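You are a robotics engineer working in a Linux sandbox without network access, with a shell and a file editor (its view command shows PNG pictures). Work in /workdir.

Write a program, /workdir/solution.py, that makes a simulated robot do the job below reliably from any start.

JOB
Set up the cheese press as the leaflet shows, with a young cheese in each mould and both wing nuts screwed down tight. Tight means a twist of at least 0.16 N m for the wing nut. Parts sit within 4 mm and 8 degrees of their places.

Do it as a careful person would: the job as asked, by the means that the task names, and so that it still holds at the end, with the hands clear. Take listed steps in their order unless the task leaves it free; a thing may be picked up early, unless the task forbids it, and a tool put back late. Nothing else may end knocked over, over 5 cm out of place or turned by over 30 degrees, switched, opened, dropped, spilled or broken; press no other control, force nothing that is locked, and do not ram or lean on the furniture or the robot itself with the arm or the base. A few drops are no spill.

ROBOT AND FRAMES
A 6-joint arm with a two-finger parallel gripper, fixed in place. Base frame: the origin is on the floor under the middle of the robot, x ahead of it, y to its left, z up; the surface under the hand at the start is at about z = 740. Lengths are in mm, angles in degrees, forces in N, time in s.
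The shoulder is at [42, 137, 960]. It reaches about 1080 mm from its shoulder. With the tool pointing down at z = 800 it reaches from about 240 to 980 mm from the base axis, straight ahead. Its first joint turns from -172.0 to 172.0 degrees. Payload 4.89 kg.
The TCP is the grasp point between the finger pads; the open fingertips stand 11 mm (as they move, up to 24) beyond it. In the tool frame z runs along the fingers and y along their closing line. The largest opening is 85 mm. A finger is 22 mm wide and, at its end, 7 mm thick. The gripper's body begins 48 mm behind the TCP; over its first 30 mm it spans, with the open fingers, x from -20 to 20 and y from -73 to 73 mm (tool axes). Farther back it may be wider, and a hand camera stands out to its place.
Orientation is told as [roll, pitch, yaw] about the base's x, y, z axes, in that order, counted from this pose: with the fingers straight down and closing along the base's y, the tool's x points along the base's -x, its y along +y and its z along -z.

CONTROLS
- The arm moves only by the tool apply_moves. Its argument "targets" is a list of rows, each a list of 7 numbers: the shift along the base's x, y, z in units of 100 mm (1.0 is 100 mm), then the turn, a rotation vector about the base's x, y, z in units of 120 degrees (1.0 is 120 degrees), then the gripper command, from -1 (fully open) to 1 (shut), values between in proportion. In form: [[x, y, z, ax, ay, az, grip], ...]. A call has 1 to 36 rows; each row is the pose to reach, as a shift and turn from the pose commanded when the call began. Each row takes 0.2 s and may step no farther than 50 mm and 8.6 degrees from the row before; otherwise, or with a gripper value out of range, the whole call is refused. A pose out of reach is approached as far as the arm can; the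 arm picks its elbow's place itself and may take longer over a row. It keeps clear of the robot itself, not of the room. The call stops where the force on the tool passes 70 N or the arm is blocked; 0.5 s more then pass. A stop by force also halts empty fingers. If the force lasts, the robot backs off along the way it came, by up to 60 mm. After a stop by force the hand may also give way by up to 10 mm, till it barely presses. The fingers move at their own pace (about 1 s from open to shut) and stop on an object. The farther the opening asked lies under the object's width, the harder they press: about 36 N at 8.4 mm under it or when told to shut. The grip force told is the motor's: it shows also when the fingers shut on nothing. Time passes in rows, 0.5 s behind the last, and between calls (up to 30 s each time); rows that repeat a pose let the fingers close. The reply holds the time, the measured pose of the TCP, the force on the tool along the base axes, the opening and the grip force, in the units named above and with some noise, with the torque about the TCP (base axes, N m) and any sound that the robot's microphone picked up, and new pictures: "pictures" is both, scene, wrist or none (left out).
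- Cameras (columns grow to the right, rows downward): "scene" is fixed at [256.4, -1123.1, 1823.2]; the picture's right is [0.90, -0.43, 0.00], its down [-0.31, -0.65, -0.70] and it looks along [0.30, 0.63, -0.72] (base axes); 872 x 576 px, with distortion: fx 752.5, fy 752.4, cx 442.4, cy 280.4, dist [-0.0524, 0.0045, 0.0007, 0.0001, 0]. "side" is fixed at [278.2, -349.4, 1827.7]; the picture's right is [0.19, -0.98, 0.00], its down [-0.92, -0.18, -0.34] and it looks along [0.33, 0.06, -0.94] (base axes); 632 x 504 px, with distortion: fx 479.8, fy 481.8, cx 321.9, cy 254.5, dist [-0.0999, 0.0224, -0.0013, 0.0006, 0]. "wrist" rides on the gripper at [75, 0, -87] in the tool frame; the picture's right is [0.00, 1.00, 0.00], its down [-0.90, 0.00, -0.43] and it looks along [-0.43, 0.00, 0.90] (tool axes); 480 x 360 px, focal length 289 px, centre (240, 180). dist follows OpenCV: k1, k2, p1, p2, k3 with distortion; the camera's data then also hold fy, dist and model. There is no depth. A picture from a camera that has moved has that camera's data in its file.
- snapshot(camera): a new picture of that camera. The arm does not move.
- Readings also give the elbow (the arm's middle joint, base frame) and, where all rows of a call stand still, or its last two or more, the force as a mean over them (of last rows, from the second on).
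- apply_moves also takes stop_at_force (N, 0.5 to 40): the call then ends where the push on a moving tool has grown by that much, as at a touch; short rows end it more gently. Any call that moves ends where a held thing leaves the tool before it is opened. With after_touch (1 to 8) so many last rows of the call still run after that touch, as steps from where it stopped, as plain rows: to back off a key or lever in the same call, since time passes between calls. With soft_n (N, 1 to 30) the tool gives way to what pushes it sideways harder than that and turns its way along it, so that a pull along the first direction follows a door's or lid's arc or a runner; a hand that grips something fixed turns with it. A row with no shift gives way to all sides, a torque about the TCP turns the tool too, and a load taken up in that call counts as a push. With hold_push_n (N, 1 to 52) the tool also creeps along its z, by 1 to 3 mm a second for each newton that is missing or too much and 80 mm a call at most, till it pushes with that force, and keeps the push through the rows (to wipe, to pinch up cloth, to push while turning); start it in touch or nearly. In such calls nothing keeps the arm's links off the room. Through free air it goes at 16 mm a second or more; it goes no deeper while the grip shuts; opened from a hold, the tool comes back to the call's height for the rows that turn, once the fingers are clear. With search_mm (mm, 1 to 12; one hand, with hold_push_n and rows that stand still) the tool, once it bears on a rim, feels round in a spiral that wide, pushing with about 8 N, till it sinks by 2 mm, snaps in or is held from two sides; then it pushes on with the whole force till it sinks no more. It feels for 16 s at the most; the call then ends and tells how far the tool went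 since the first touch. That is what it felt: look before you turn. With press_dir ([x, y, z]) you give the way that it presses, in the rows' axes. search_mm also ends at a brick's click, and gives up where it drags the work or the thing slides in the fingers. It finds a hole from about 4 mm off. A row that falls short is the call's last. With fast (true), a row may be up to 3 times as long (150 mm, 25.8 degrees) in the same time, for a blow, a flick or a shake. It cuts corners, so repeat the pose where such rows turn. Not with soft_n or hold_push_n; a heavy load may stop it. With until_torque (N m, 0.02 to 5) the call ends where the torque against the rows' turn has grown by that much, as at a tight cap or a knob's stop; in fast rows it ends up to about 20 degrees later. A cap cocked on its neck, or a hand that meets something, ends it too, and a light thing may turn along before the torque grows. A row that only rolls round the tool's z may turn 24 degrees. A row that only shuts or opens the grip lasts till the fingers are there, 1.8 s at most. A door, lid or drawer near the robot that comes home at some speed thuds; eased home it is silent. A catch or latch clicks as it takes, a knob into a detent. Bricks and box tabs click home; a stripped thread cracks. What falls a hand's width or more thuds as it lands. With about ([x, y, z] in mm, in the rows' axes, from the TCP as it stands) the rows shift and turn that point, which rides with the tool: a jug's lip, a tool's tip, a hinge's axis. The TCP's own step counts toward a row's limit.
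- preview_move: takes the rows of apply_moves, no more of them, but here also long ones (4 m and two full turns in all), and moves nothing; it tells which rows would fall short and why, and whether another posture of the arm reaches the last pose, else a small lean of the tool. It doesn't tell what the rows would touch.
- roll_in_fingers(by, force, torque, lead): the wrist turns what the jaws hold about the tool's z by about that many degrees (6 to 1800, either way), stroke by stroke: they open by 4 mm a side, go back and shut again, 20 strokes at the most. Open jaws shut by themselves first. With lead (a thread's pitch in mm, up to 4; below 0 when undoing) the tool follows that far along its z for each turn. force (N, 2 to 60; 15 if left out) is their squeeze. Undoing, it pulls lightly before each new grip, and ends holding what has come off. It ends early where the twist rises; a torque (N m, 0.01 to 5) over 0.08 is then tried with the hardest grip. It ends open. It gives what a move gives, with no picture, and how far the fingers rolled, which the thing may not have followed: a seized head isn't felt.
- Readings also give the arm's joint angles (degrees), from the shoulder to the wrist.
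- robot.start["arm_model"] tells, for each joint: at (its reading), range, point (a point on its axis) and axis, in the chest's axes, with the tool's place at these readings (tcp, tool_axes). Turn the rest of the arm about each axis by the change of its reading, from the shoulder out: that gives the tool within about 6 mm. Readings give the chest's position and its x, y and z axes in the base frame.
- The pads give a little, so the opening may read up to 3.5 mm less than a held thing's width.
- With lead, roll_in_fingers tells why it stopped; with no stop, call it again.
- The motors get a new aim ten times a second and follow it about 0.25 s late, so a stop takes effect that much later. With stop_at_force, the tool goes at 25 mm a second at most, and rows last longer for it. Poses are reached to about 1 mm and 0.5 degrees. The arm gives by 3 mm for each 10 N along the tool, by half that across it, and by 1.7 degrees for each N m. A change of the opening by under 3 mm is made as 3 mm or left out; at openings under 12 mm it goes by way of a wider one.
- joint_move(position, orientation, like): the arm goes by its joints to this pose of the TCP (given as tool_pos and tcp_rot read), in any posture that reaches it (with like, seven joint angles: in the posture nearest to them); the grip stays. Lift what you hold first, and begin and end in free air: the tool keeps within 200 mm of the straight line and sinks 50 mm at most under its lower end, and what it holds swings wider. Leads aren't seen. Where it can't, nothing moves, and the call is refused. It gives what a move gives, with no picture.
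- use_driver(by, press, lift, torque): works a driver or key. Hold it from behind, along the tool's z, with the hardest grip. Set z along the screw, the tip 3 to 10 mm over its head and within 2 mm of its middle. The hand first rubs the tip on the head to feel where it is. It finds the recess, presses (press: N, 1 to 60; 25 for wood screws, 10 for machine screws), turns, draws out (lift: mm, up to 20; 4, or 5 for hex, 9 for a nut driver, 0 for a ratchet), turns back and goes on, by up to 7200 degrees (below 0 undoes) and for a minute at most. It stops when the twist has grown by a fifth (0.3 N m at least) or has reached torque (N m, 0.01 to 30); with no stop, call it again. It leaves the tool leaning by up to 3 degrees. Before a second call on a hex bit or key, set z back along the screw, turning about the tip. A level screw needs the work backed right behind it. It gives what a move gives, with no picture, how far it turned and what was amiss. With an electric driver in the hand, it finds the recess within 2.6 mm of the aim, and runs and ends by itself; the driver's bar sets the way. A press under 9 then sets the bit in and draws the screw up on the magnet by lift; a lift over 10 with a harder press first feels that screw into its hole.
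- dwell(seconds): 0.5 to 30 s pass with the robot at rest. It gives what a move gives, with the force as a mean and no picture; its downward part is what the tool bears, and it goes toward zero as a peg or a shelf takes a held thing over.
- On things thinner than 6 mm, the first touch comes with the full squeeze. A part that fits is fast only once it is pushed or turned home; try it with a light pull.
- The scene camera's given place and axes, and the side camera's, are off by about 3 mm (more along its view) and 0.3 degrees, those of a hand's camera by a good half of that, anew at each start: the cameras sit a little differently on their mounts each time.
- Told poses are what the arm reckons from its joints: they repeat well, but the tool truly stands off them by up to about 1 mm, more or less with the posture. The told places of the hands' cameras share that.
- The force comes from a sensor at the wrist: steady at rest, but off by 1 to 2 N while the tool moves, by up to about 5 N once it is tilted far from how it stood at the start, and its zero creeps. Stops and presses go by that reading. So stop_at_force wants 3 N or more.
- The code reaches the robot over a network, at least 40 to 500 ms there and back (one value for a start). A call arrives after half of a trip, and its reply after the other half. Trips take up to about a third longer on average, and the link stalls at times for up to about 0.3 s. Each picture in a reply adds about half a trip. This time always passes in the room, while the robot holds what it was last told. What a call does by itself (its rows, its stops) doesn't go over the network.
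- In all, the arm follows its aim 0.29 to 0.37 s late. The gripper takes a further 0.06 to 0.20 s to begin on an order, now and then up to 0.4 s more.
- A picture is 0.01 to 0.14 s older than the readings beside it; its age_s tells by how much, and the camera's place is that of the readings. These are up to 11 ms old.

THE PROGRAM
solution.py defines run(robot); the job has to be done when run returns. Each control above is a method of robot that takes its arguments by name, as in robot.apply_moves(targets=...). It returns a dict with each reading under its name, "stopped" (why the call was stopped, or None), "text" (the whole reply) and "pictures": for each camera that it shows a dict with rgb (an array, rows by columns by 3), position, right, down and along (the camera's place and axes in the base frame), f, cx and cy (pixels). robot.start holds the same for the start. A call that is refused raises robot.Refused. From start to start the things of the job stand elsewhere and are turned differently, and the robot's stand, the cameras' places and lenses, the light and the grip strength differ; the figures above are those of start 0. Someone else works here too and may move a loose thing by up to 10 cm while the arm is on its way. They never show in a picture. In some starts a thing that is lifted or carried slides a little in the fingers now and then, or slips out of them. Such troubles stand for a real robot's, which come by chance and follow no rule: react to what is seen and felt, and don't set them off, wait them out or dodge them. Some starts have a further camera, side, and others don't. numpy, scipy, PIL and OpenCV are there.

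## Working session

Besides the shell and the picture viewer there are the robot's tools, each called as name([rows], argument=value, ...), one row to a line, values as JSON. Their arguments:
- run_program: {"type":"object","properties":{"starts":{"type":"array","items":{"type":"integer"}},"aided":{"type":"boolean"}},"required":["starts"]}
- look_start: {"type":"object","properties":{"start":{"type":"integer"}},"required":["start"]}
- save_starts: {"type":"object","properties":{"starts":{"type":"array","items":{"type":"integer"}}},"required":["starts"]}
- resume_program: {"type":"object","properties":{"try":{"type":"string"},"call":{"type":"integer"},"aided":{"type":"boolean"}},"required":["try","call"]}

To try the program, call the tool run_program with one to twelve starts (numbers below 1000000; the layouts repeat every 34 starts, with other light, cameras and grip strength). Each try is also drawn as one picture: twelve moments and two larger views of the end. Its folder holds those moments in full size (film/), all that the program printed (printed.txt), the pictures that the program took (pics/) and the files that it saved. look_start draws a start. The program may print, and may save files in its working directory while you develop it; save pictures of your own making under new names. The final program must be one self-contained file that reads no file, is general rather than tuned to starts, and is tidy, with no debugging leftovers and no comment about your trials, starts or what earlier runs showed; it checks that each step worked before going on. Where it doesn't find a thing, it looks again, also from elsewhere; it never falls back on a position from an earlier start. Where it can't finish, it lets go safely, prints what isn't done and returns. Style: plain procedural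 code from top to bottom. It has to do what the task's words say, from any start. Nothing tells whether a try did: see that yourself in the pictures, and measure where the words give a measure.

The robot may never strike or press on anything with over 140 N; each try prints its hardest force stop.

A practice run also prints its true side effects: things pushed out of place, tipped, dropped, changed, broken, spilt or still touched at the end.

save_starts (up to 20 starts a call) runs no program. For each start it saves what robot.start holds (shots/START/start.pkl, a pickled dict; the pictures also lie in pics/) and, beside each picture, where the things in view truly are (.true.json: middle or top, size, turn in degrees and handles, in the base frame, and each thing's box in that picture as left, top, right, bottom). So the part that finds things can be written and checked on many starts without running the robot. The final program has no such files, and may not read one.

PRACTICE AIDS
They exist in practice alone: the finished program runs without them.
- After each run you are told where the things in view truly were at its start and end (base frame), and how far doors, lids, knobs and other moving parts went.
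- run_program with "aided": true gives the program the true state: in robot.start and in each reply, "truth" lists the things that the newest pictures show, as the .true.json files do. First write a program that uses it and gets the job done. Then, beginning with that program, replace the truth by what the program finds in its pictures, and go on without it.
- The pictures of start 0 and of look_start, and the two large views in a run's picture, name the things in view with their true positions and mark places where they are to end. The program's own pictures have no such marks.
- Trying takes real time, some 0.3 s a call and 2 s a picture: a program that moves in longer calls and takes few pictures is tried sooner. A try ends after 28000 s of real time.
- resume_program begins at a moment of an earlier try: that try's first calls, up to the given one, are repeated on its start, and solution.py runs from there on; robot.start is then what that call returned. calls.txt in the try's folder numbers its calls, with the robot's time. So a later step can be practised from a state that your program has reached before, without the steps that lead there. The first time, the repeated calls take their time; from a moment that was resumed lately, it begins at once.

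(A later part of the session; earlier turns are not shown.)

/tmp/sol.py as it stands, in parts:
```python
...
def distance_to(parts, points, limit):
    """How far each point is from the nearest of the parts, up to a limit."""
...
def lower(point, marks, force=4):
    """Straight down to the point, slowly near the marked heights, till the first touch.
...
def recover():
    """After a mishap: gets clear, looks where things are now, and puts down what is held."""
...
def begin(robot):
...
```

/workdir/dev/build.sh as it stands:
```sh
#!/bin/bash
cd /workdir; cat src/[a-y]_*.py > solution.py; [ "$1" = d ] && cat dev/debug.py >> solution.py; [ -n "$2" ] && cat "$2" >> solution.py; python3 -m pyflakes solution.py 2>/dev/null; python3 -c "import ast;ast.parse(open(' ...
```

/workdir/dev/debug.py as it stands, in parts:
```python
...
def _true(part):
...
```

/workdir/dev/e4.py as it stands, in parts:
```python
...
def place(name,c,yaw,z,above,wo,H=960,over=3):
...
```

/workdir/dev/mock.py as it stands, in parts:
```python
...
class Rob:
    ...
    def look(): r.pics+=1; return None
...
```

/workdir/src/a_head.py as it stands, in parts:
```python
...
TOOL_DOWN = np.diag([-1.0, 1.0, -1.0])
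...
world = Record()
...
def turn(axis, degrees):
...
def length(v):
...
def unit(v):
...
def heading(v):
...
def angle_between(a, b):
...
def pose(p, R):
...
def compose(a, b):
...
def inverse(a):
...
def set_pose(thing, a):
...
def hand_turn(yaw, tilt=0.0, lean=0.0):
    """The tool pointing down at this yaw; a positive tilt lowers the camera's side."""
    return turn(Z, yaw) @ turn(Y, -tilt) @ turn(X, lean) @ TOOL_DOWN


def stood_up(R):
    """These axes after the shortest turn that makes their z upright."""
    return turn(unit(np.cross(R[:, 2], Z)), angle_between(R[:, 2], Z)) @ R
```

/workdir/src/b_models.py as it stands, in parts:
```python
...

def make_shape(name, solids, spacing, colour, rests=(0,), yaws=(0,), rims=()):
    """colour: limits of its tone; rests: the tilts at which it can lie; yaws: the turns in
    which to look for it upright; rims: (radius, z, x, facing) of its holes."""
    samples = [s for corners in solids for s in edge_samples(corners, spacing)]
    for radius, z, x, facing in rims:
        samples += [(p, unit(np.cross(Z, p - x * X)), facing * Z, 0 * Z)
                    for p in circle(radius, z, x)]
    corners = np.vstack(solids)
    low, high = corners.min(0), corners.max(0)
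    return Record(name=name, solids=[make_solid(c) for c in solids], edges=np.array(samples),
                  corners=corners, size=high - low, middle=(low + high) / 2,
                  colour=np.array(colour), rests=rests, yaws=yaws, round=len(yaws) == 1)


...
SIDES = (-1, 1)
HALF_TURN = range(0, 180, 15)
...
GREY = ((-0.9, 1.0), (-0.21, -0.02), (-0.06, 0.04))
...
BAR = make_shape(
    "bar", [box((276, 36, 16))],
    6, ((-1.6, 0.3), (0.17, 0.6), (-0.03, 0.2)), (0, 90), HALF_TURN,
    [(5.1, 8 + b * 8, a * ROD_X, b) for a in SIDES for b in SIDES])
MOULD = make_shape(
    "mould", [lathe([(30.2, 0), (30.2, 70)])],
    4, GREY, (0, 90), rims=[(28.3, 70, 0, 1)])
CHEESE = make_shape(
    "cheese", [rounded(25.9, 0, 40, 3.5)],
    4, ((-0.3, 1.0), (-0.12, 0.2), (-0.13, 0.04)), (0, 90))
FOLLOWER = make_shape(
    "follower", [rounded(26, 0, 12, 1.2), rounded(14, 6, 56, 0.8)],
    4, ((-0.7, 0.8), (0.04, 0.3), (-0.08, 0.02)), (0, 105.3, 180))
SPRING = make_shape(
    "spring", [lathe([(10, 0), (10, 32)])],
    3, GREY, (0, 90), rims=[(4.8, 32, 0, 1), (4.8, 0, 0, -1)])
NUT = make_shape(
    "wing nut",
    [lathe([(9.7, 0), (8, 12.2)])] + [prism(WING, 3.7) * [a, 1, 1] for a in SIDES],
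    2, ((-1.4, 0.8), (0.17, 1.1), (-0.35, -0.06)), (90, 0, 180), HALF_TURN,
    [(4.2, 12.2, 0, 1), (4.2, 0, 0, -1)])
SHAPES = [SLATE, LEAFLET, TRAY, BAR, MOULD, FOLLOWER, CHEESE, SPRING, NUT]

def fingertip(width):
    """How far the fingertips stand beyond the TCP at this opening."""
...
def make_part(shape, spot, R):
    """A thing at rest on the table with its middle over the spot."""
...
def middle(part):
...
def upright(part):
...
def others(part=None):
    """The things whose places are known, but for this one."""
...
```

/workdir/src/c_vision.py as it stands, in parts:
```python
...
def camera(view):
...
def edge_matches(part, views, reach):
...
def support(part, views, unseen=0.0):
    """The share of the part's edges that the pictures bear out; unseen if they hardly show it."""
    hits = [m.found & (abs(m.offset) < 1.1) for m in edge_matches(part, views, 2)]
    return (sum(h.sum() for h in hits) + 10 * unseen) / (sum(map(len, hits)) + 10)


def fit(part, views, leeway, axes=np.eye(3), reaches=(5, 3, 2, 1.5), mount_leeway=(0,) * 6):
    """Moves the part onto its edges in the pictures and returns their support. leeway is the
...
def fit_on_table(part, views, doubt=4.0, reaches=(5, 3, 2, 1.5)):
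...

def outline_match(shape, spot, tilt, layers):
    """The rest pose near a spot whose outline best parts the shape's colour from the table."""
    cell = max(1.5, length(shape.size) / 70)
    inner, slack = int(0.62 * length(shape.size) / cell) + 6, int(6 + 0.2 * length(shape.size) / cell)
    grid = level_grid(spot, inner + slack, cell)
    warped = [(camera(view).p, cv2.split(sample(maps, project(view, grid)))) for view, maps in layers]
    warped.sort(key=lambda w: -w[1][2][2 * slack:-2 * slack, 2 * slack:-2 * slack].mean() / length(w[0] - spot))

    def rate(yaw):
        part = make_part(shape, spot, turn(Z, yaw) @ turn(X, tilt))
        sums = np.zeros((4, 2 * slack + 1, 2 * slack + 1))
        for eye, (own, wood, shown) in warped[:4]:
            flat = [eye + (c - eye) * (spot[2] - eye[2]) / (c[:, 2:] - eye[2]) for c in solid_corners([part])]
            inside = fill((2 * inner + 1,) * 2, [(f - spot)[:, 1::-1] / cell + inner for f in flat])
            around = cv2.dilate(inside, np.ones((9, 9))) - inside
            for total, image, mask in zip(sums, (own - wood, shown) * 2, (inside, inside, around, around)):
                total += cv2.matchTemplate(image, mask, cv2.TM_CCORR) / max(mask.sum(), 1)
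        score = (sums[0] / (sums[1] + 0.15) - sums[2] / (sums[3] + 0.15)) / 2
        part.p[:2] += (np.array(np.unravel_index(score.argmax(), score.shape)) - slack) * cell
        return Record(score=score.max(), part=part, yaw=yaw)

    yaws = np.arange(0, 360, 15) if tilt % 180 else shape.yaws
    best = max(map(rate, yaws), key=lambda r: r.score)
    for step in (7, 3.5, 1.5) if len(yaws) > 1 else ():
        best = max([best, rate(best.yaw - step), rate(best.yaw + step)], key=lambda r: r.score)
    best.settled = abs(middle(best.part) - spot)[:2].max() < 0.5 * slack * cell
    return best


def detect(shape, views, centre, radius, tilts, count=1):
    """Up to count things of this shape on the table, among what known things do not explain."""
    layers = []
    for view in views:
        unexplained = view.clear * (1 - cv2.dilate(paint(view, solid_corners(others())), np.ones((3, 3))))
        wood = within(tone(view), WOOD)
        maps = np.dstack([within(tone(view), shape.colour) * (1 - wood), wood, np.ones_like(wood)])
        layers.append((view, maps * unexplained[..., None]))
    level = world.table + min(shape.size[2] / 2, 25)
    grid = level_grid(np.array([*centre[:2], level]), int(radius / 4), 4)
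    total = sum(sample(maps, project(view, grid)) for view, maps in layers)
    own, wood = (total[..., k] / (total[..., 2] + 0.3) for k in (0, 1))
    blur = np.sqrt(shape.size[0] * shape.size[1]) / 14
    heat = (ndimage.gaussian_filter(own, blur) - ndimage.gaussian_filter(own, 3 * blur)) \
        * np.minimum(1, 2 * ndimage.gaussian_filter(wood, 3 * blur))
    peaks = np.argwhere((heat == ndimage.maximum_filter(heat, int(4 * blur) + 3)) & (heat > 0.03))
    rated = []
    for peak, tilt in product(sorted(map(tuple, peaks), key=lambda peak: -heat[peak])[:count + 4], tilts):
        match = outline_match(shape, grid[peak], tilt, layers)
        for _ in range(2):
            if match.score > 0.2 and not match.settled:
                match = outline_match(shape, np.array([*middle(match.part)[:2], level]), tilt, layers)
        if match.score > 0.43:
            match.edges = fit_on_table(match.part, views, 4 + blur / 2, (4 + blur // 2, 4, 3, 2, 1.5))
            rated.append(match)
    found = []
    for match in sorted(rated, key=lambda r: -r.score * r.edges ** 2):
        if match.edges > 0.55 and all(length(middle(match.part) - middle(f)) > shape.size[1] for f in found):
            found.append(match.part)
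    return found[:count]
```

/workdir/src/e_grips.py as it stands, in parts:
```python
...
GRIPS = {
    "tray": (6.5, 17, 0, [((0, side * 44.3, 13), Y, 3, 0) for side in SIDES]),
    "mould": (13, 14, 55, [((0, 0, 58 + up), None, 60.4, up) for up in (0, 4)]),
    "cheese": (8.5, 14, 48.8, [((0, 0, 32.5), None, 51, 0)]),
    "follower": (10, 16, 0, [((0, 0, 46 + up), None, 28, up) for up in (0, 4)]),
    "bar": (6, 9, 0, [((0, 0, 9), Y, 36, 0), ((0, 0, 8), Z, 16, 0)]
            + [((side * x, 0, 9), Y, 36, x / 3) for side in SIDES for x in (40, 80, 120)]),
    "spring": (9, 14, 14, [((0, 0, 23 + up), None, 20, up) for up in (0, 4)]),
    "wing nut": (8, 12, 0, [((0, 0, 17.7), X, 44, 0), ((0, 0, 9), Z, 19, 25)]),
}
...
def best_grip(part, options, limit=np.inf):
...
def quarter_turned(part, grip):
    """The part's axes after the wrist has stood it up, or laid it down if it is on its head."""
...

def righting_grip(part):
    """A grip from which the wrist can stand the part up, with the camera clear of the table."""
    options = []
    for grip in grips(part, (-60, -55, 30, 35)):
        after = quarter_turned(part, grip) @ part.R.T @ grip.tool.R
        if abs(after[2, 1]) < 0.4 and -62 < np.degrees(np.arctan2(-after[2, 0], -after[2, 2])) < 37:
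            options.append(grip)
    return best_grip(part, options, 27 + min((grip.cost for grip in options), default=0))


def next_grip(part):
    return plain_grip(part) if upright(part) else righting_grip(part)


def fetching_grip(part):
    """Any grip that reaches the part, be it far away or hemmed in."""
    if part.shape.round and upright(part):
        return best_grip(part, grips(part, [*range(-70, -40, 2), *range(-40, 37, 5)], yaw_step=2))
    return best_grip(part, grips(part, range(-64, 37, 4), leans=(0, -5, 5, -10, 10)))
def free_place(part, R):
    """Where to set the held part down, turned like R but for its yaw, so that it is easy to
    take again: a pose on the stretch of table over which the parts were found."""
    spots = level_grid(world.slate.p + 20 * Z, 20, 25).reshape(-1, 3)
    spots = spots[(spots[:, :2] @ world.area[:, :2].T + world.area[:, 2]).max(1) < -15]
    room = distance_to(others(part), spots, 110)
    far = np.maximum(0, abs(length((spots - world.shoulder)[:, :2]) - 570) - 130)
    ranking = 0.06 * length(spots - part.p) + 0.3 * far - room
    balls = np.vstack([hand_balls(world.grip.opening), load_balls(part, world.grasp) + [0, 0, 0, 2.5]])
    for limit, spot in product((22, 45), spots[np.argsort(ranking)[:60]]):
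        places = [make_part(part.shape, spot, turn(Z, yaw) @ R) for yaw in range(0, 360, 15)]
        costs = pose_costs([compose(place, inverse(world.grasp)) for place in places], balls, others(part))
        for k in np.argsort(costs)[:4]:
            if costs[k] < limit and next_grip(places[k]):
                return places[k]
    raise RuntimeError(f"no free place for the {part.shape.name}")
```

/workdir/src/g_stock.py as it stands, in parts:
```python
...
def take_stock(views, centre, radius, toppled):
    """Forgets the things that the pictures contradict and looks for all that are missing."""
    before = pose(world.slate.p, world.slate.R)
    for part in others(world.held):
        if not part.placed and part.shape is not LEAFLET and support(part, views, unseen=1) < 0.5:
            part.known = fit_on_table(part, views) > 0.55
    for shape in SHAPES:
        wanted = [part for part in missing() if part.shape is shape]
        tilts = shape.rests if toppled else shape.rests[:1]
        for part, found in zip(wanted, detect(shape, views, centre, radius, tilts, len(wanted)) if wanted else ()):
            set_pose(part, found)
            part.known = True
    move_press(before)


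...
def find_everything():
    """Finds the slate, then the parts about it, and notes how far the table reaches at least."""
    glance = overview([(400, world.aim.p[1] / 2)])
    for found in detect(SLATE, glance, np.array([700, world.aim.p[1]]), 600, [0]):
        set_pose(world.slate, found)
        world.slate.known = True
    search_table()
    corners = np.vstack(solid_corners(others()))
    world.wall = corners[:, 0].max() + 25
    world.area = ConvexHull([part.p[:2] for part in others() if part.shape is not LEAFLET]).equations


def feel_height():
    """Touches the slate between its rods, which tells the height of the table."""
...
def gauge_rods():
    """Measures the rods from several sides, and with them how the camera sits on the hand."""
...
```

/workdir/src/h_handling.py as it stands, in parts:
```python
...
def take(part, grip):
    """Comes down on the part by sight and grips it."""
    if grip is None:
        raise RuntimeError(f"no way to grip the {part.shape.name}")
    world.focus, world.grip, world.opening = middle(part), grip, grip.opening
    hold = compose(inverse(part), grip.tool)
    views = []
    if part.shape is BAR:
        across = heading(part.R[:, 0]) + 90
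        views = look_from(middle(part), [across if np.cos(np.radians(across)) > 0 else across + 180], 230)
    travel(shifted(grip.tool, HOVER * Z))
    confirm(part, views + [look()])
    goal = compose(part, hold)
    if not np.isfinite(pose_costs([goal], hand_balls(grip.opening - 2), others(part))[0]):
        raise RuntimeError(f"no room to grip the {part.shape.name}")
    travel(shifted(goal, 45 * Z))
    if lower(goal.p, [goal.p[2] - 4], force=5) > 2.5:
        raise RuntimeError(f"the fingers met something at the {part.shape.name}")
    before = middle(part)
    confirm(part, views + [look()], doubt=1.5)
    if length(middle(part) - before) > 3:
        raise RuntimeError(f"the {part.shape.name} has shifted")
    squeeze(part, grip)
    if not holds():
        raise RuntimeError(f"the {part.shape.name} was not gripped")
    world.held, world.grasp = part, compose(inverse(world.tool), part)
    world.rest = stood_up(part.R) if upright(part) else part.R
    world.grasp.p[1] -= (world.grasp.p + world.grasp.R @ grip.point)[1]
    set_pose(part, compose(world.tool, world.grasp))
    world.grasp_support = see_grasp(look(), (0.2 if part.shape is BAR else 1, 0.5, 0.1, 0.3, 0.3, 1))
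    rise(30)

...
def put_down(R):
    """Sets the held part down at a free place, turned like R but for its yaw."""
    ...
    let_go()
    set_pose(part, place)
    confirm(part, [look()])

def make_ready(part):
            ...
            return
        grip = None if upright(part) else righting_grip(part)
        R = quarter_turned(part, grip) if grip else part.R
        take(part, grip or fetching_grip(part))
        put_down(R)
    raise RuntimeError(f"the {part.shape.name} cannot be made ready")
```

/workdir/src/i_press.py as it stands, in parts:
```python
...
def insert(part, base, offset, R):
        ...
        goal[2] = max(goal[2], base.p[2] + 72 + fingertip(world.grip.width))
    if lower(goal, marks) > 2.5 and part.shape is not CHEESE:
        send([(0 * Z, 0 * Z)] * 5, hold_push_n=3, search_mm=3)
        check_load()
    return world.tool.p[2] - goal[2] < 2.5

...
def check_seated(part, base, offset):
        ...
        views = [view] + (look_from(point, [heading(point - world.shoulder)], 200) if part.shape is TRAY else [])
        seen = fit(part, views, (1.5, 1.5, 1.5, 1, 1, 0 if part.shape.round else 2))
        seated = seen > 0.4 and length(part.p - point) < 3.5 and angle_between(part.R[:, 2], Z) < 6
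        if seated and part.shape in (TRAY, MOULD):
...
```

```bash
cd /workdir; python3 - <<'E'
def sub(f,*pairs):
    s=open(f).read()
    for a,b in zip(pairs[::2],pairs[1::2]):
        assert s.count(a)==1,(f,a,s.count(a)); s=s.replace(a,b)
    open(f,'w').write(s)
open('dev/ed.py','w').write('''def sub(f,*pairs):
    f='/workdir/'+f; s=open(f).read()
    for a,b in zip(pairs[::2],pairs[1::2]):
        assert s.count(a)==1,(f,a,s.count(a)); s=s.replace(a,b)
    open(f,'w').write(s)
def func(f,name,new):
    """replace a whole top-level function"""
    import re
    f='/workdir/'+f; s=open(f).read(); a=s.index(f'def {name}(')
    m=re.search(r'\\n\\n\\n(?=\\S)',s[a:]); b=a+m.start() if m else len(s.rstrip())
    s=s[:a]+new.strip('\\n')+s[b:] if new.strip() else s[:a]+s[b:].lstrip('\\n')
    open(f,'w').write(s)
''')
E
cd dev; python3 - <<'E'
from ed import *
sub('src/a_head.py','return turn(Z, yaw) @ turn(Y, -tilt) @ turn(X, lean) @ TOOL_DOWN','return turn(Z, yaw) @ turn(X, lean) @ turn(Y, -tilt) @ TOOL_DOWN',
'''def stood_up(R):
    """These axes after the shortest turn that makes their z upright."""
    return turn(unit(np.cross(R[:, 2], Z)), angle_between(R[:, 2], Z)) @ R''',
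'''def tilt_of(R):
    return angle_between(R[:, 2], Z)


def stood_up(R):
    """These axes after the shortest turn that makes their z upright."""
    return turn(unit(np.cross(R[:, 2], Z)), tilt_of(R)) @ R''')
sub('src/b_models.py','def make_shape(name, solids, spacing, colour, rests=(0,), yaws=(0,), rims=()):\n    """colour: limits of its tone; rests: the tilts at which it can lie; yaws: the turns in\n    which to look for it upright; rims: (radius, z, x, facing) of its holes."""',
'UPRIGHT, ON_SIDE, ON_HEAD = turn(X, 0), turn(X, 90), turn(X, 180)\n\n\ndef make_shape(name, solids, spacing, colour, rests=(UPRIGHT,), yaws=(0,), rims=()):\n    """colour: limits of its tone; rests: the ways it can lie, the usual one first; yaws: the\n    turns in which to look for it upright; rims: (radius, z, x, facing) of its holes."""',
'''(-0.03, 0.2)), (0, 90), HALF_TURN,
    [(5.1''','''(-0.03, 0.2)), yaws=HALF_TURN,
    rims=[(5.1''',
'4, GREY, (0, 90), rims=[(28.3','4, GREY, (UPRIGHT, ON_SIDE, ON_HEAD), rims=[(28.3',
'(-0.13, 0.04)), (0, 90))','(-0.13, 0.04)), (UPRIGHT, ON_SIDE))',
'(0, 105.3, 180))','(UPRIGHT, turn(X, 105.3), ON_HEAD))',
'3, GREY, (0, 90), rims','3, GREY, (UPRIGHT, ON_SIDE), rims',
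'''(-0.35, -0.06)), (90, 0, 180), HALF_TURN,
''','''(-0.35, -0.06)),
    (ON_SIDE, ON_SIDE @ turn(Z, 22), ON_SIDE @ turn(Z, -22), turn(X, 123), UPRIGHT, ON_HEAD), HALF_TURN,
''')
sub('src/c_vision.py','def outline_match(shape, spot, tilt, layers):','def outline_match(shape, spot, rest, layers):',
'turn(Z, yaw) @ turn(X, tilt))','turn(Z, yaw) @ rest)',
'if tilt % 180 else shape.yaws','if abs(rest[2, 2]) < 0.9 else shape.yaws',
'radius, tilts, count=1','radius, rests, count=1','for peak, tilt in product','for peak, rest in product','[:count + 4], tilts)','[:count + 4], rests)',
'grid[peak], tilt, layers','grid[peak], rest, layers','level]), tilt, layers','level]), rest, layers',
'''    hits = [m.found & (abs(m.offset) < 1.1) for m in edge_matches(part, views, 2)]
''','''    hits = [m.found & (abs(m.offset) < np.clip(170 / length(middle(part) - camera(m.view).p), 1.1, 1.7))
            for m in edge_matches(part, views, 2)]
''')
sub('src/g_stock.py','        tilts = shape.rests if','        rests = shape.rests if','radius, tilts, len(wanted)','radius, rests, len(wanted)','600, [0])','600, [UPRIGHT])',
'world.wall = corners[:, 0].max() + 25','world.wall = max(corners[:, 0].max() + 25, max(part.p[0] for part in others()) + 110)')
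sub('src/e_grips.py',
'''    "bar": (6, 9, 0, [((0, 0, 9), Y, 36, 0), ((0, 0, 8), Z, 16, 0)]
            + [((side * x, 0, 9), Y, 36, x / 3) for side in SIDES for x in (40, 80, 120)]),''',
'''    "bar": (6, 9, 0, [((x, 0, 9), Y, 36, abs(x) / 3) for x in range(-120, 121, 40)]),''',
'"wing nut": (8, 12, 0, [((0, 0, 17.7), X, 44, 0), ((0, 0, 9), Z, 19, 25)]),','"wing nut": (9.5, 12, 0, [((0, 0, 17.7), X, 44, 0), ((0, 0, 9), Z, 19, 25)]),')
func('src/e_grips.py','grips','''
LEAN_SHARE = 0.5
def grips(part, tilts, leans=(0,), yaw_step=10):
    """The ways to take the part with the tool at these tilts and the fingers about level."""
    depth, extra, shut, holds = GRIPS[part.shape.name]
    for point, direction, width, cost in holds:
        if direction is not None:
            closing = part.R @ direction
            slope = LEAN_SHARE * (90 - angle_between(closing, Z))
            sides = [(heading(closing) - 90 * side, slope * side) for side in SIDES if abs(closing[2]) < 0.6]
        elif abs(part.R[2, 2]) < 0.9:
            sides = [(heading(part.R[:, 2]) + yaw, 0) for yaw in (0, 180)]
        else:
            sides = [(heading(part.p - world.shoulder) + yaw, 0) for yaw in range(0, 360, yaw_step)]
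        spot = part.p + part.R @ point
        for (yaw, slope), tilt, lean in product(sides, tilts, leans):
            R, sine = hand_turn(yaw, tilt, slope + lean), np.sin(np.radians(tilt))
            beyond = fingertip(width) - (depth if abs(tilt) < 40 else min(depth, 7))
            p = spot - R @ [6 * sine * (spot[2] < world.table + 20), 0, beyond]
            lowest = p[2] + R[2, 2] * fingertip(width) - 11 * abs(sine) - abs(R[2, 1]) * (width / 2 + 7)
            p[2] += max(0, world.table + 0.5 - lowest)
            yield Record(tool=pose(p, R), point=np.array(point), width=width, opening=width + extra, shut=shut,
                         cost=cost + 0.4 * abs(tilt) + 3 * abs(lean), tilt=tilt, release=part.R)
''')
func('src/e_grips.py','quarter_turned','')
func('src/e_grips.py','righting_grip','''
def righting_grip(part):
    """A grip from which the wrist can stand the part up, or so nearly that it settles on its
    base. A part on its head is laid on its side first."""
    options = []
    for grip, target, side in product(grips(part, (-60, -45, -30, 5, 15, 30, 35)), (0, 12, 24, 90), SIDES):
        swing = turn(unit(grip.tool.R[:, 1] * [1, 1, 0]), side * (tilt_of(part.R) - target))
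        after = swing @ grip.tool.R
        if (abs(tilt_of(swing @ part.R) - target) < 3 and tilt_of(part.R) > target + 20
                and -62 < np.degrees(np.arctan2(-after[2, 0], -after[2, 2])) < 37):
            options.append(Record(**{**vars(grip), "release": swing @ part.R, "cost": grip.cost + 0.6 * target}))
    return best_grip(part, options, 35 + min((grip.cost for grip in options), default=0))


def settled(place):
    """How a part comes to rest that is let go in this pose."""
    return make_part(place.shape, middle(place), stood_up(place.R) if tilt_of(place.R) < 30 else place.R)
''')
sub('src/e_grips.py','next_grip(places[k])','next_grip(settled(places[k]))')
func('src/h_handling.py','confirm','''
def confirm(part, views, doubt=4.0, least=0.5):
    """Refines the place of a part that is in view. A lying one may have rolled or tipped."""
    guesses = [pose(part.p, part.R)]
    if abs(part.R[2, 2]) < 0.9:
        yaw = turn(Z, heading(part.R[:, 2]) + 90)
        guesses += [make_part(part.shape, middle(part), yaw @ R) for R in part.shape.rests if abs(R[2, 2]) < 0.9]
    fits = [(least, guesses[0])]
    for guess in guesses:
        set_pose(part, guess)
        fits.append((fit_on_table(part, views, doubt, (8, 5, 3, 2, 1.5)), pose(part.p, part.R)))
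    seen, best = max(fits, key=lambda f: f[0])
    set_pose(part, best)
    if seen <= least:
        raise RuntimeError(f"the {part.shape.name} is not where it was")
''')
sub('src/h_handling.py','confirm(part, views + [look()], doubt=1.5)','confirm(part, views + [look()], 1.5, 0.35)',
'''    hold = compose(inverse(part), grip.tool)
''','''    hold, rest = compose(inverse(part), grip.tool), part.R[2]
''',
'''    goal = compose(part, hold)
''','''    if angle_between(part.R[2], rest) > 5:
        raise RuntimeError(f"the {part.shape.name} has rolled over")
    goal = compose(part, hold)
''',
'(0.2 if part.shape is BAR else 1, 0.5, 0.1, 0.3, 0.3, 1))','(0.2 if part.shape is BAR else 1, 0.5, 0.1, 0.3 if upright(part) else 6, 0.3, 1))',
'    set_pose(part, place)\n','    set_pose(part, settled(place))\n',
'''        grip = None if upright(part) else righting_grip(part)
        R = quarter_turned(part, grip) if grip else part.R
        take(part, grip or fetching_grip(part))
        put_down(R)
''','''        take(part, next_grip(part) or fetching_grip(part))
        put_down(world.grip.release)
''')
sub('src/i_press.py','''        seen = fit(part, views, (1.5, 1.5, 1.5, 1, 1,''','''        part.p, part.R = point, stood_up(part.R)
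        seen = fit(part, views, (1.5, 1.5, 1.5, 1, 1,''','angle_between(part.R[:, 2], Z) < 6','tilt_of(part.R) < 6',
'''    if lower(goal, marks) > 2.5 and part.shape is not CHEESE:''','''    slack = 20 if part.shape is SPRING else 2.5
    if lower(goal, marks) > slack and part.shape is not CHEESE:''','goal[2] < 2.5','goal[2] < slack')
E
cat > exp1.py <<'E'


def _lay(nut, target, tilts):
    """take the nut and put it down at this tilt"""
    opts = []
    for g, side in product(grips(nut, tilts), SIDES):
        swing = turn(unit(g.tool.R[:, 1] * [1, 1, 0]), side * (tilt_of(nut.R) - target)); after = swing @ g.tool.R
        if g.width > 40 and abs(tilt_of(swing @ nut.R) - target) < 3 and -62 < np.degrees(np.arctan2(-after[2, 0], -after[2, 2])) < 37:
            opts.append(Record(**{**vars(g), "release": swing @ nut.R}))
    g = best_grip(nut, opts)
    state = f"from tilt {tilt_of(nut.R):.0f} roll {90 - angle_between(nut.R[:, 0], Z):.0f} share {LEAN_SHARE} grip {g and g.tilt} to {target}:"
    if g is None: return print(state, "no grip")
    try:
        take(nut, g); w = world.width; s = world.grasp_support; roll = 90 - angle_between(nut.R[:, 0], Z); put_down(g.release)
        print(state, f"ok w {w} s {s:.2f} roll {roll:.0f} ->", _true(nut)[4:])
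    except RuntimeError as e:
        print(state, e); recover()
def _run(robot):
    global LEAN_SHARE
    begin(robot); find_everything(); feel_height(); gauge_rods()
    nut = min((p for p in world.parts if p.shape is NUT), key=lambda p: -distance_to(others(p), p.p[None], 200)[0])
    for share, tilt, target in [(0, 5, 24), (.5, 5, 24), (0, 15, 12), (.5, 15, 12), (0, 30, 0), (.5, 30, 0), (0, -45, 12), (.5, -45, 12)]:
        LEAN_SHARE = .5
        if upright(nut): _lay(nut, 90, (-55, 30))
        elif abs(nut.R[2, 0]) < .1: _lay(nut, 90, (0, 10, -10))
        LEAN_SHARE = share
        _lay(nut, target, (tilt,))
    for tilts in ((0,), (35,)):
        if upright(nut): _lay(nut, 90, (-55, 30))
        _lay(nut, 123, (0, 10, -10))
        _lay(nut, 90 if tilts == (0,) else 27, tilts)
E
cd ..; dev/build.sh d dev/exp1.py; cd dev; OMP_NUM_THREADS=1 timeout 300 python3 mock.py 0 7 33
```

```text
1448 solution.py
0 sim 460s calls 180 pics 84 cpu 7  nut:5/c16/g17  nut:12/c5/g13  nut:5/c16/g17
7 sim 441s calls 168 pics 79 cpu 8  nut:5/c16/g9  nut:5/c16/g6 ring:0/c0/g4
33 sim 442s calls 170 pics 79 cpu 7  nut:5/c16/g17  nut:30/c12/g18
```

run_program(starts=[7,14,33], aided=true)

```text
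start 7: the program ran to its end; ended at 393 s after 199 calls; force stops 0; side effects: none; picture: runs/014_start7/film.png
truly, at the start (base frame, mm): cheese press slate middle [679.0, 216.0, 834.0], turned -94.0 degrees; whey tray middle [453.0, 169.0, 750.0], turned 29.0 degrees; cheese mould middle [640.0, 437.0, 775.0], turned -2.0 degrees; young cheese middle [740.0, 518.0, 760.0], turned -31.0 degrees; beech follower middle [505.0, 432.0, 768.0], turned -163.0 degrees; press spring middle [605.0, 589.0, 756.0], turned -94.0 degrees; cheese mould middle [538.0, 11.0, 775.0], turned 92.0 degrees; young cheese middle [656.0, -108.0, 760.0], turned -121.0 degrees; beech follower middle [754.0, -203.0, 768.0], turned -71.0 degrees; press spring middle [687.0, 27.0, 756.0], turned -93.0 degrees; oak press bar middle [810.0, 261.0, 748.0], turned -87.0 degrees; wing nut middle [738.0, 402.0, 749.0], turned -90.0 degrees; wing nut middle [617.0, -1.0, 749.0], turned -137.0 degrees
truly, at the end (base frame, mm): cheese press slate middle [679.0, 216.0, 834.0], turned -94.0 degrees; whey tray middle [453.0, 169.0, 750.0], turned 29.0 degrees; cheese mould middle [640.0, 437.0, 775.0], turned -2.0 degrees; young cheese middle [740.0, 518.0, 760.0], turned -31.0 degrees; beech follower middle [505.0, 432.0, 768.0], turned -163.0 degrees; press spring middle [605.0, 589.0, 756.0], turned -94.0 degrees; cheese mould middle [538.0, 11.0, 775.0], turned 92.0 degrees; young cheese middle [656.0, -108.0, 760.0], turned -121.0 degrees; beech follower middle [754.0, -203.0, 768.0], turned -71.0 degrees; press spring middle [687.0, 27.0, 756.0], turned -93.0 degrees; oak press bar middle [810.0, 261.0, 748.0], turned -87.0 degrees; wing nut middle [738.0,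 402.0, 749.0], turned -90.0 degrees; wing nut middle [728.0, -25.0, 749.0], turned 174.0 degrees; cheese press leaflet middle [932.0, -163.0, 873.0], turned -92.0 degrees
from tilt 90 roll 0 share 0.5 grip -10 to 90: ok w 44.0 s 0.83 roll -0 -> [0.5, 0.2, -0.0] tilt 90.0/90 dyaw 1.3
from tilt 90 roll 22 share 0 grip 5 to 24: the wing nut was not gripped
from tilt 123 roll 0 share 0.5 grip 0 to 90: ok w 44.0 s 0.62 roll -0 -> [-0.4, 0.3, -0.0] tilt 90.0/90 dyaw 1.9
from tilt 90 roll 22 share 0.5 grip 5 to 24: the wing nut was not gripped
from tilt 90 roll 22 share 0 grip None to 12: no grip
from tilt 90 roll 22 share 0.5 grip None to 12: no grip
from tilt 90 roll 22 share 0 grip 30 to 0: the wing nut was not gripped
from tilt 90 roll -22 share 0.5 grip 30 to 0: the wing nut has left the fingers
from tilt 90 roll -22 share 0 grip -45 to 12: the wing nut was not gripped
from tilt 90 roll -22 share 0.5 grip -45 to 12: the wing nut has rolled over
from tilt 90 roll 0 share 0.5 grip 0 to 123: the wing nut has rolled over
from tilt 90 roll -22 share 0.5 grip 0 to 90: the wing nut was not gripped
from tilt 90 roll -22 share 0.5 grip 0 to 123: the wing nut was not gripped
from tilt 90 roll -22 share 0.5 grip 35 to 27: the wing nut has left the fingers
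sim 392.9 cpu 34

start 14: the program ran to its end; ended at 264 s after 137 calls; force stops 0; side effects: none; picture: runs/014_start14/film.png
truly, at the start (base frame, mm): cheese press slate middle [684.0, -6.0, 834.0], turned -86.0 degrees; whey tray middle [471.0, -71.0, 750.0], turned 4.0 degrees; cheese mould middle [516.0, 233.0, 775.0], turned 56.0 degrees; young cheese middle [686.0, 362.0, 760.0], turned 71.0 degrees; beech follower middle [539.0, 113.0, 768.0], turned 88.0 degrees; press spring middle [910.0, 136.0, 756.0], turned 160.0 degrees; cheese mould middle [552.0, -217.0, 775.0], turned -30.0 degrees; young cheese middle [666.0, -467.0, 760.0], turned -93.0 degrees; beech follower middle [608.0, -339.0, 768.0], turned 63.0 degrees; press spring middle [480.0, -344.0, 756.0], turned -173.0 degrees; oak press bar middle [799.0, -48.0, 748.0], turned -92.0 degrees; wing nut middle [435.0, 51.0, 749.0], turned 100.0 degrees; wing nut middle [918.0, -28.0, 749.0], turned 175.0 degrees
truly, at the end (base frame, mm): cheese press slate middle [684.0, -6.0, 834.0], turned -86.0 degrees; whey tray middle [471.0, -71.0, 750.0], turned 4.0 degrees; cheese mould middle [516.0, 233.0, 775.0], turned 56.0 degrees; young cheese middle [686.0, 362.0, 760.0], turned 71.0 degrees; beech follower middle [539.0, 113.0, 768.0], turned 88.0 degrees; press spring middle [910.0, 136.0, 756.0], turned 160.0 degrees; cheese mould middle [552.0, -217.0, 775.0], turned -30.0 degrees; young cheese middle [666.0, -467.0, 760.0], turned -93.0 degrees; beech follower middle [608.0, -339.0, 768.0], turned 63.0 degrees; press spring middle [480.0, -344.0, 756.0], turned -173.0 degrees; oak press bar middle [799.0, -48.0, 748.0], turned -92.0 degrees; wing nut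 middle [435.0, 51.0, 749.0], turned 100.0 degrees; wing nut middle [679.0, -268.0, 749.0], turned 151.0 degrees; cheese press leaflet middle [952.0, -357.0, 873.0], turned -91.0 degrees
from tilt 90 roll 0 share 0.5 grip 0 to 90: ok w 43.7 s 0.79 roll 0 -> [-0.3, 1.0, 0.8] tilt 90.0/90 dyaw 3.2
from tilt 90 roll 0 share 0 grip 5 to 24: the wing nut has rolled over
from tilt 90 roll -22 share 0.5 grip 5 to 24: the wing nut was not gripped
from tilt 90 roll -22 share 0 grip None to 12: no grip
from tilt 90 roll -22 share 0.5 grip None to 12: no grip
from tilt 90 roll -22 share 0 grip 30 to 0: the wing nut was not gripped
from tilt 90 roll -22 share 0.5 grip 30 to 0: the wing nut was not gripped
from tilt 90 roll -22 share 0 grip None to 12: no grip
from tilt 90 roll -22 share 0.5 grip None to 12: no grip
from tilt 90 roll -22 share 0.5 grip 0 to 123: the wing nut was not gripped
from tilt 90 roll -22 share 0.5 grip 0 to 90: the wing nut was not gripped
from tilt 90 roll -22 share 0.5 grip 0 to 123: the wing nut has rolled over
from tilt 90 roll 0 share 0.5 grip None to 27: no grip
sim 264.1 cpu 21

start 33: the program ran to its end; ended at 444 s after 223 calls; force stops 0; side effects: none; picture: runs/014_start33/film.png
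truly, at the start (base frame, mm): cheese press slate middle [723.0, 250.0, 834.0], turned -90.0 degrees; whey tray middle [518.0, 369.0, 750.0], turned -175.0 degrees; cheese mould middle [714.0, 634.0, 775.0], turned 72.0 degrees; young cheese middle [527.0, 497.0, 760.0], turned 172.0 degrees; beech follower middle [671.0, 472.0, 768.0], turned -149.0 degrees; press spring middle [748.0, 457.0, 756.0], turned 2.0 degrees; cheese mould middle [517.0, -69.0, 775.0], turned 8.0 degrees; young cheese middle [615.0, 61.0, 760.0], turned -69.0 degrees; beech follower middle [531.0, 229.0, 768.0], turned -63.0 degrees; press spring middle [608.0, 256.0, 756.0], turned 127.0 degrees; oak press bar middle [830.0, 271.0, 748.0], turned -86.0 degrees; wing nut middle [853.0, 461.0, 749.0], turned -141.0 degrees; wing nut middle [683.0, -54.0, 749.0], turned 31.0 degrees
truly, at the end (base frame, mm): cheese press slate middle [723.0, 250.0, 834.0], turned -90.0 degrees; whey tray middle [518.0, 369.0, 750.0], turned -175.0 degrees; cheese mould middle [714.0, 634.0, 775.0], turned 72.0 degrees; young cheese middle [527.0, 497.0, 760.0], turned 172.0 degrees; beech follower middle [671.0, 472.0, 768.0], turned -149.0 degrees; press spring middle [748.0, 457.0, 756.0], turned 2.0 degrees; cheese mould middle [517.0, -69.0, 775.0], turned 8.0 degrees; young cheese middle [615.0, 62.0, 760.0], turned -68.0 degrees; beech follower middle [531.0, 229.0, 768.0], turned -63.0 degrees; press spring middle [608.0, 256.0, 756.0], turned 127.0 degrees; oak press bar middle [830.0, 271.0, 748.0], turned -86.0 degrees; wing nut middle [853.0, 461.0, 749.0], turned -141.0 degrees; wing nut middle [645.0, -34.0, 751.0], turned -24.0 degrees; cheese press leaflet middle [1007.0, -78.0, 873.0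], turned -93.0 degrees
from tilt 90 roll 0 share 0.5 grip 0 to 90: ok w 43.6 s 0.84 roll 0 -> [-0.9, -0.5, -0.2] tilt 90.0/90 dyaw 0.2
from tilt 90 roll -22 share 0 grip 5 to 24: the wing nut was not gripped
from tilt 123 roll 0 share 0.5 grip 0 to 90: ok w 44.0 s 0.72 roll -1 -> [-0.6, -0.9, -0.2] tilt 90.0/90 dyaw 0.0
from tilt 90 roll -22 share 0.5 grip 5 to 24: the wing nut was not gripped
from tilt 90 roll -22 share 0 grip None to 12: no grip
from tilt 90 roll -22 share 0.5 grip None to 12: no grip
from tilt 90 roll -22 share 0 grip 30 to 0: the wing nut was not gripped
from tilt 90 roll -22 share 0.5 grip 30 to 0: the wing nut was not gripped
from tilt 90 roll -22 share 0 grip -45 to 12: the wing nut was not gripped
from tilt 90 roll -22 share 0.5 grip -45 to 12: ok w 43.2 s 0.84 roll -19 -> [-0.6, -0.9, -0.6] tilt 0.0/0 dyaw -0.0
from tilt 0 roll -0 share 0.5 grip 30 to 90: something is in the way of the wing nut
from tilt 0 roll -0 share 0.5 grip None to 123: no grip
from tilt 0 roll -0 share 0.5 grip None to 90: no grip
from tilt 0 roll -0 share 0.5 grip 30 to 90: something is in the way of the wing nut
from tilt 0 roll -0 share 0.5 grip None to 123: no grip
from tilt 0 roll -0 share 0.5 grip 35 to 27: the wing nut is not where it was
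sim 443.5 cpu 31
```

```bash
cd /workdir/runs; for s in 7 14 33; do python3 - 014_start$s/log.txt <<'E'
import sys,re
L=open(sys.argv[1]).read().split('\n')
for i,l in enumerate(L):
    if l.startswith('take wing'):
        blk=L[i+1:i+18]
        k=[j for j,m in enumerate(blk) if 'stop_=5' in m]
        if not k or any(m.startswith('!!') for m in blk[:k[0]]): continue
        k=k[0]; print(sys.argv[1][4:11],l[14:22],blk[k+2].strip(),blk[k].split('stop_=5')[1][:64],'||',' '.join(blk[k+4].split()[3:])[:80], blk[k+5][:8])
E
done; grep -B12 "in the way" 014_start33/log.txt | head -14 | cut -c1-220
```

```text
start7/ tilt-10  35 LOOK 15  [613.9, 2.4, 763.9] [-0.1, 9.9, -46.6] F [-0.3, -1.2, -0.1] T 0 || v1 [1.5, 1.5, 0, 0, 0, 8] s=0.79 moved [0.2, -0.2, 0.0] [0.0, 0.0, -0.5] at [625   fit wi
start7/ tilt5 c2 50 LOOK 20  [751.1, -51.5, 762.7] [-0.1, -5.0, -47.6] F [0.5, 0.3, 0.8] T - || v1 [1.5, 1.5, 0, 0, 0, 8] s=0.48 moved [0.9, -0.3, 0.0] [0.0, 0.0, 10.5] at [765   fit wi
start7/ tilt0 c0 64 LOOK 25  [804.2, -86.7, 762.3] [-0.2, 0.2, -32.9] F [0.1, -0.6, 0.8] T 0 || v1 [1.5, 1.5, 0, 0, 0, 8] s=0.30 moved [0.3, 0.1, 0.0] [0.0, 0.0, 1.2] at [790.3   fit wi
start7/ tilt5 c2 80 LOOK 30  [754.1, -67.2, 767.8] [-10.8, -4.7, 146.6] F [0.1, -2.6, -0.4]  || v1 [1.5, 1.5, 0, 0, 0, 8] s=0.56 moved [-0.2, 0.2, 0.0] [0.0, 0.0, 6.1] at [739.   fit wi
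start7/ tilt30 c 95 LOOK 35  [756.2, -71.0, 764.5] [0.2, -30.1, 140.1] F [-1.2, -2.7, -0.9]  || v1 [1.5, 1.5, 0, 0, 0, 8] s=0.45 moved [-0.5, 0.1, 0.0] [0.0, 0.0, 8.0] at [738.   fit wi
start7/ tilt30 c 110 LOOK 40  [746.5, -42.2, 769.3] [12.9, -29.6, 142.9] F [-2.0, -0.1, 0.0]  || v1 [1.5, 1.5, 0, 0, 0, 8] s=0.46 moved [-0.1, -0.0, 0.0] [0.0, -0.0, -5.7] at [7   fit wi
start7/ tilt-45  126 LOOK 46  [748.8, -43.9, 763.3] [-0.1, 45.1, -34.8] F [-1.1, -3.0, -0.9]  || v1 [1.5, 1.5, 0, 0, 0, 8] s=0.66 moved [-0.2, 0.1, 0.0] [0.0, 0.0, -1.8] at [727   fit wi
start7/ tilt0 c0 160 LOOK 59  [718.4, -29.9, 767.3] [-11.0, 0.0, -99.0] F [-0.7, -0.1, 0.1] T || v1 [1.5, 1.5, 0, 0, 0, 8] s=0.58 moved [0.9, -0.6, 0.0] [0.0, 0.0, 5.6] at [718.   fit wi
start7/ tilt0 c0 174 LOOK 64  [723.4, -30.7, 767.2] [11.0, -0.1, 84.1] F [-1.4, -0.4, 0.4] T  || v1 [1.5, 1.5, 0, 0, 0, 8] s=0.49 moved [0.5, 0.7, 0.0] [-0.0, 0.0, -8.0] at [724   fit wi
start7/ tilt35 c 188 LOOK 69  [726.8, -36.1, 769.3] [13.3, -34.1, 79.6] F [-0.7, -4.7, -1.8]  || v1 [1.5, 1.5, 0, 0, 0, 8] s=0.43 moved [-0.1, -0.3, 0.0] [0.0, -0.0, -7.4] at [7   fit wi
start14 tilt0 c0 35 LOOK 15  [918.8, -20.9, 762.8] [0.0, -0.2, 85.1] F [-0.2, 0.1, 0.9] T -0 || v1 [1.5, 1.5, 0, 0, 0, 8] s=0.80 moved [0.2, 0.3, 0.0] [0.0, 0.0, -0.0] at [917.   fit wi
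start14 tilt5 c2 61 LOOK 24  [705.8, -246.2, 768.8] [10.8, -4.9, -111.0] F [0.1, 0.7, 0.3] T || v1 [1.5, 1.5, 0, 0, 0, 8] s=0.63 moved [-0.0, -0.2, 0.0] [-0.0, -0.0, -5.9] at [   fit wi
start14 tilt30 c 75 LOOK 29  [705.5, -244.1, 765.5] [-0.2, -29.8, -108.8] F [1.7, -0.5, -0.1 || v1 [1.5, 1.5, 0, 0, 0, 8] s=0.54 moved [-0.1, -0.2, 0.0] [-0.0, 0.0, -7.3] at [6   fit wi
start14 tilt30 c 90 LOOK 34  [707.2, -268.4, 770.1] [12.4, -29.5, -168.1] F [1.5, -0.8, 0.2] || v1 [1.5, 1.5, 0, 0, 0, 8] s=0.48 moved [-0.2, -0.3, 0.0] [0.0, -0.0, -4.7] at [6   fit wi
start14 tilt0 c0 104 LOOK 39  [684.2, -264.6, 767.8] [-11.2, 0.0, 58.4] F [0.0, 0.8, 0.5] T 0 || v1 [1.5, 1.5, 0, 0, 0, 8] s=0.65 moved [-0.6, 0.6, 0.0] [-0.0, -0.0, 6.1] at [67   fit wi
start14 tilt0 c0 118 LOOK 44  [682.1, -262.2, 768.2] [11.0, 0.0, -119.6] F [0.3, 0.8, 0.2] T  || v1 [1.5, 1.5, 0, 0, 0, 8] s=0.59 moved [-0.3, -0.1, 0.0] [-0.0, 0.0, -5.1] at [6   fit wi
start33 tilt0 c0 35 LOOK 15  [684.8, -59.7, 762.0] [0.1, 0.1, -59.6] F [-0.7, -0.5, 0.8] T - || v1 [1.5, 1.5, 0, 0, 0, 8] s=0.86 moved [0.2, -0.2, 0.0] [0.0, -0.0, 0.5] at [676   fit wi
start33 tilt5 c2 51 LOOK 20  [653.5, -28.5, 762.0] [0.0, -5.1, 120.6] F [-0.6, -0.4, -0.3] T || v1 [1.5, 1.5, 0, 0, 0, 8] s=0.57 moved [0.1, -0.1, 0.0] [0.0, 0.0, -10.2] at [64   fit wi
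start33 tilt0 c0 65 LOOK 25  [635.1, 30.4, 761.9] [0.1, 0.4, -76.4] F [-0.5, 0.9, 0.0] T -0. || v1 [1.5, 1.5, 0, 0, 0, 8] s=0.52 moved [-0.3, -0.4, 0.0] [0.0, 0.0, 5.2] at [639   fit wi
start33 tilt5 c2 80 LOOK 30  [640.9, -17.8, 767.7] [10.9, -4.6, -91.6] F [-1.0, 0.1, -0.6] T || v1 [1.5, 1.5, 0, 0, 0, 8] s=0.61 moved [-0.2, -0.5, 0.0] [0.0, 0.0, -5.1] at [64   fit wi
start33 tilt30 c 94 LOOK 35  [640.8, -14.8, 764.3] [-0.3, -30.1, -88.2] F [-0.7, -0.2, 1.5]  || v1 [1.5, 1.5, 0, 0, 0, 8] s=0.54 moved [-0.1, -0.4, 0.0] [0.0, 0.0, -4.1] at [64   fit wi
start33 tilt30 c 109 LOOK 40  [650.7, -37.4, 769.2] [12.5, -29.5, -149.1] F [-0.4, 0.4, 1.4]  || v1 [1.5, 1.5, 0, 0, 0, 8] s=0.54 moved [-0.1, -0.0, 0.0] [-0.0, -0.0, -6.1] at [   fit wi
start33 tilt-45  123 LOOK 45  [650.2, -44.1, 763.1] [0.2, 45.1, 31.0] F [0.4, -0.5, 1.0] T 0. || v1 [1.5, 1.5, 0, 0, 0, 8] s=0.68 moved [-0.4, 0.2, 0.0] [0.0, 0.0, -1.2] at [627   fit wi
start33 tilt-45  137 LOOK 50  [636.4, -68.3, 768.2] [-15.4, 43.9, -30.9] F [1.2, -0.5, 0.0] T || v1 [1.5, 1.5, 0, 0, 0, 8] s=0.74 moved [-0.3, 0.0, 0.0] [0.0, 0.0, -2.3] at [611   fit wi
start33 tilt30 c 152 LOOK 55  [644.6, -21.1, 769.4] [0.3, -29.9, -68.4] F [-1.4, 0.1, 0.8] T  || [644.6, -21.0, 769.6] [0.3, -29.9, -68.4] F [-1.3, 0.7, 1.0] T 0.11 w 44.0 38.9     154 
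start33 tilt30 c 178 LOOK 64  [544.7, 120.6, 769.9] [-0.1, -29.9, 51.3] F [-0.7, 0.9, -0.8] T || [544.7, 120.5, 770.0] [-0.2, -30.0, 51.4] F [-1.7, 2.6, 2.6] T -0.25 w 44.0 39.3     180 
start33 tilt35 c 205 LOOK 73  [644.1, -30.1, 768.9] [-0.1, -35.0, 51.5] F [-1.1, 0.6, -0.4] T || [644.1, -30.1, 769.2] [-0.1, -35.0, 51.5] F [-1.3, 0.3, -0.5] T -0.2 w 44.0 38.7     207 
    153 t320.8 n2 [644.6, -21.0, 769.6] [0.3, -29.9, -68.4] F [-1.3, 0.7, 1.0] T 0.11 w 44.0 38.9 
    154 LOOK 56
  fit wing nut v1 [1, 0.5, 0.1, 0.3, 0.3, 1] s=0.80 moved [-0.0, -0.1, 0.1] [-0.1, 0.1, 0.1] at [646.4, -25.4, 739.1] err [-0.6, -1.4, -1.6] tilt 0.1/0 dyaw 0.4
    155 t322.7 n3 [644.7, -21.1, 799.3] [0.3, -29.9, -68.4] F [-1.8, -0.1, 0.0] T 0.16 w 44.0 39.4 
put_down  cpu 27
    156 t326.9 n16 [645.2, -45.4, 778.1] [-1.0, 60.1, -99.2] F [-0.2, 1.7, -2.3] T -0.19 w 44.0 39.0 
    157 LOOK 57
  fit wing nut v1 [0.1, 0.1, 0.1, 0.1, 0.3, 0.2] s=0.87 moved [-0.0, -0.0, -0.0] [0.0, 0.0, -0.0] at [649.4, -15.2, 773.3] err [-0.1, 0.6, -1.7] tilt 90.0/90 dyaw 0.0
  check_grasp support 0.87/0.80 grasp [11.1, -0.2, 28.8] err [-0.1, 0.6, -1.7] tilt 90.0/90 dyaw 0.0
    158 t328.9 n3 [644.7, -44.3, 768.5] [-1.0, 60.0, -99.2] F [-0.1, 1.0, -1.7] T -0.17 w 44.0 39.5 
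    159 t330.8 n9 stop_=4 [644.9, -44.3, 760.3] [-0.9, 60.0, -99.1] F [-0.8, 1.5, -1.7] T -0.29 w 44.0 38.6 stopped in row 6: the force on the tool changed by as much as was asked; the commanded pose now lies on the row'
  lower short 8.0
!! put_down something is in the way of the wing nut
--
```

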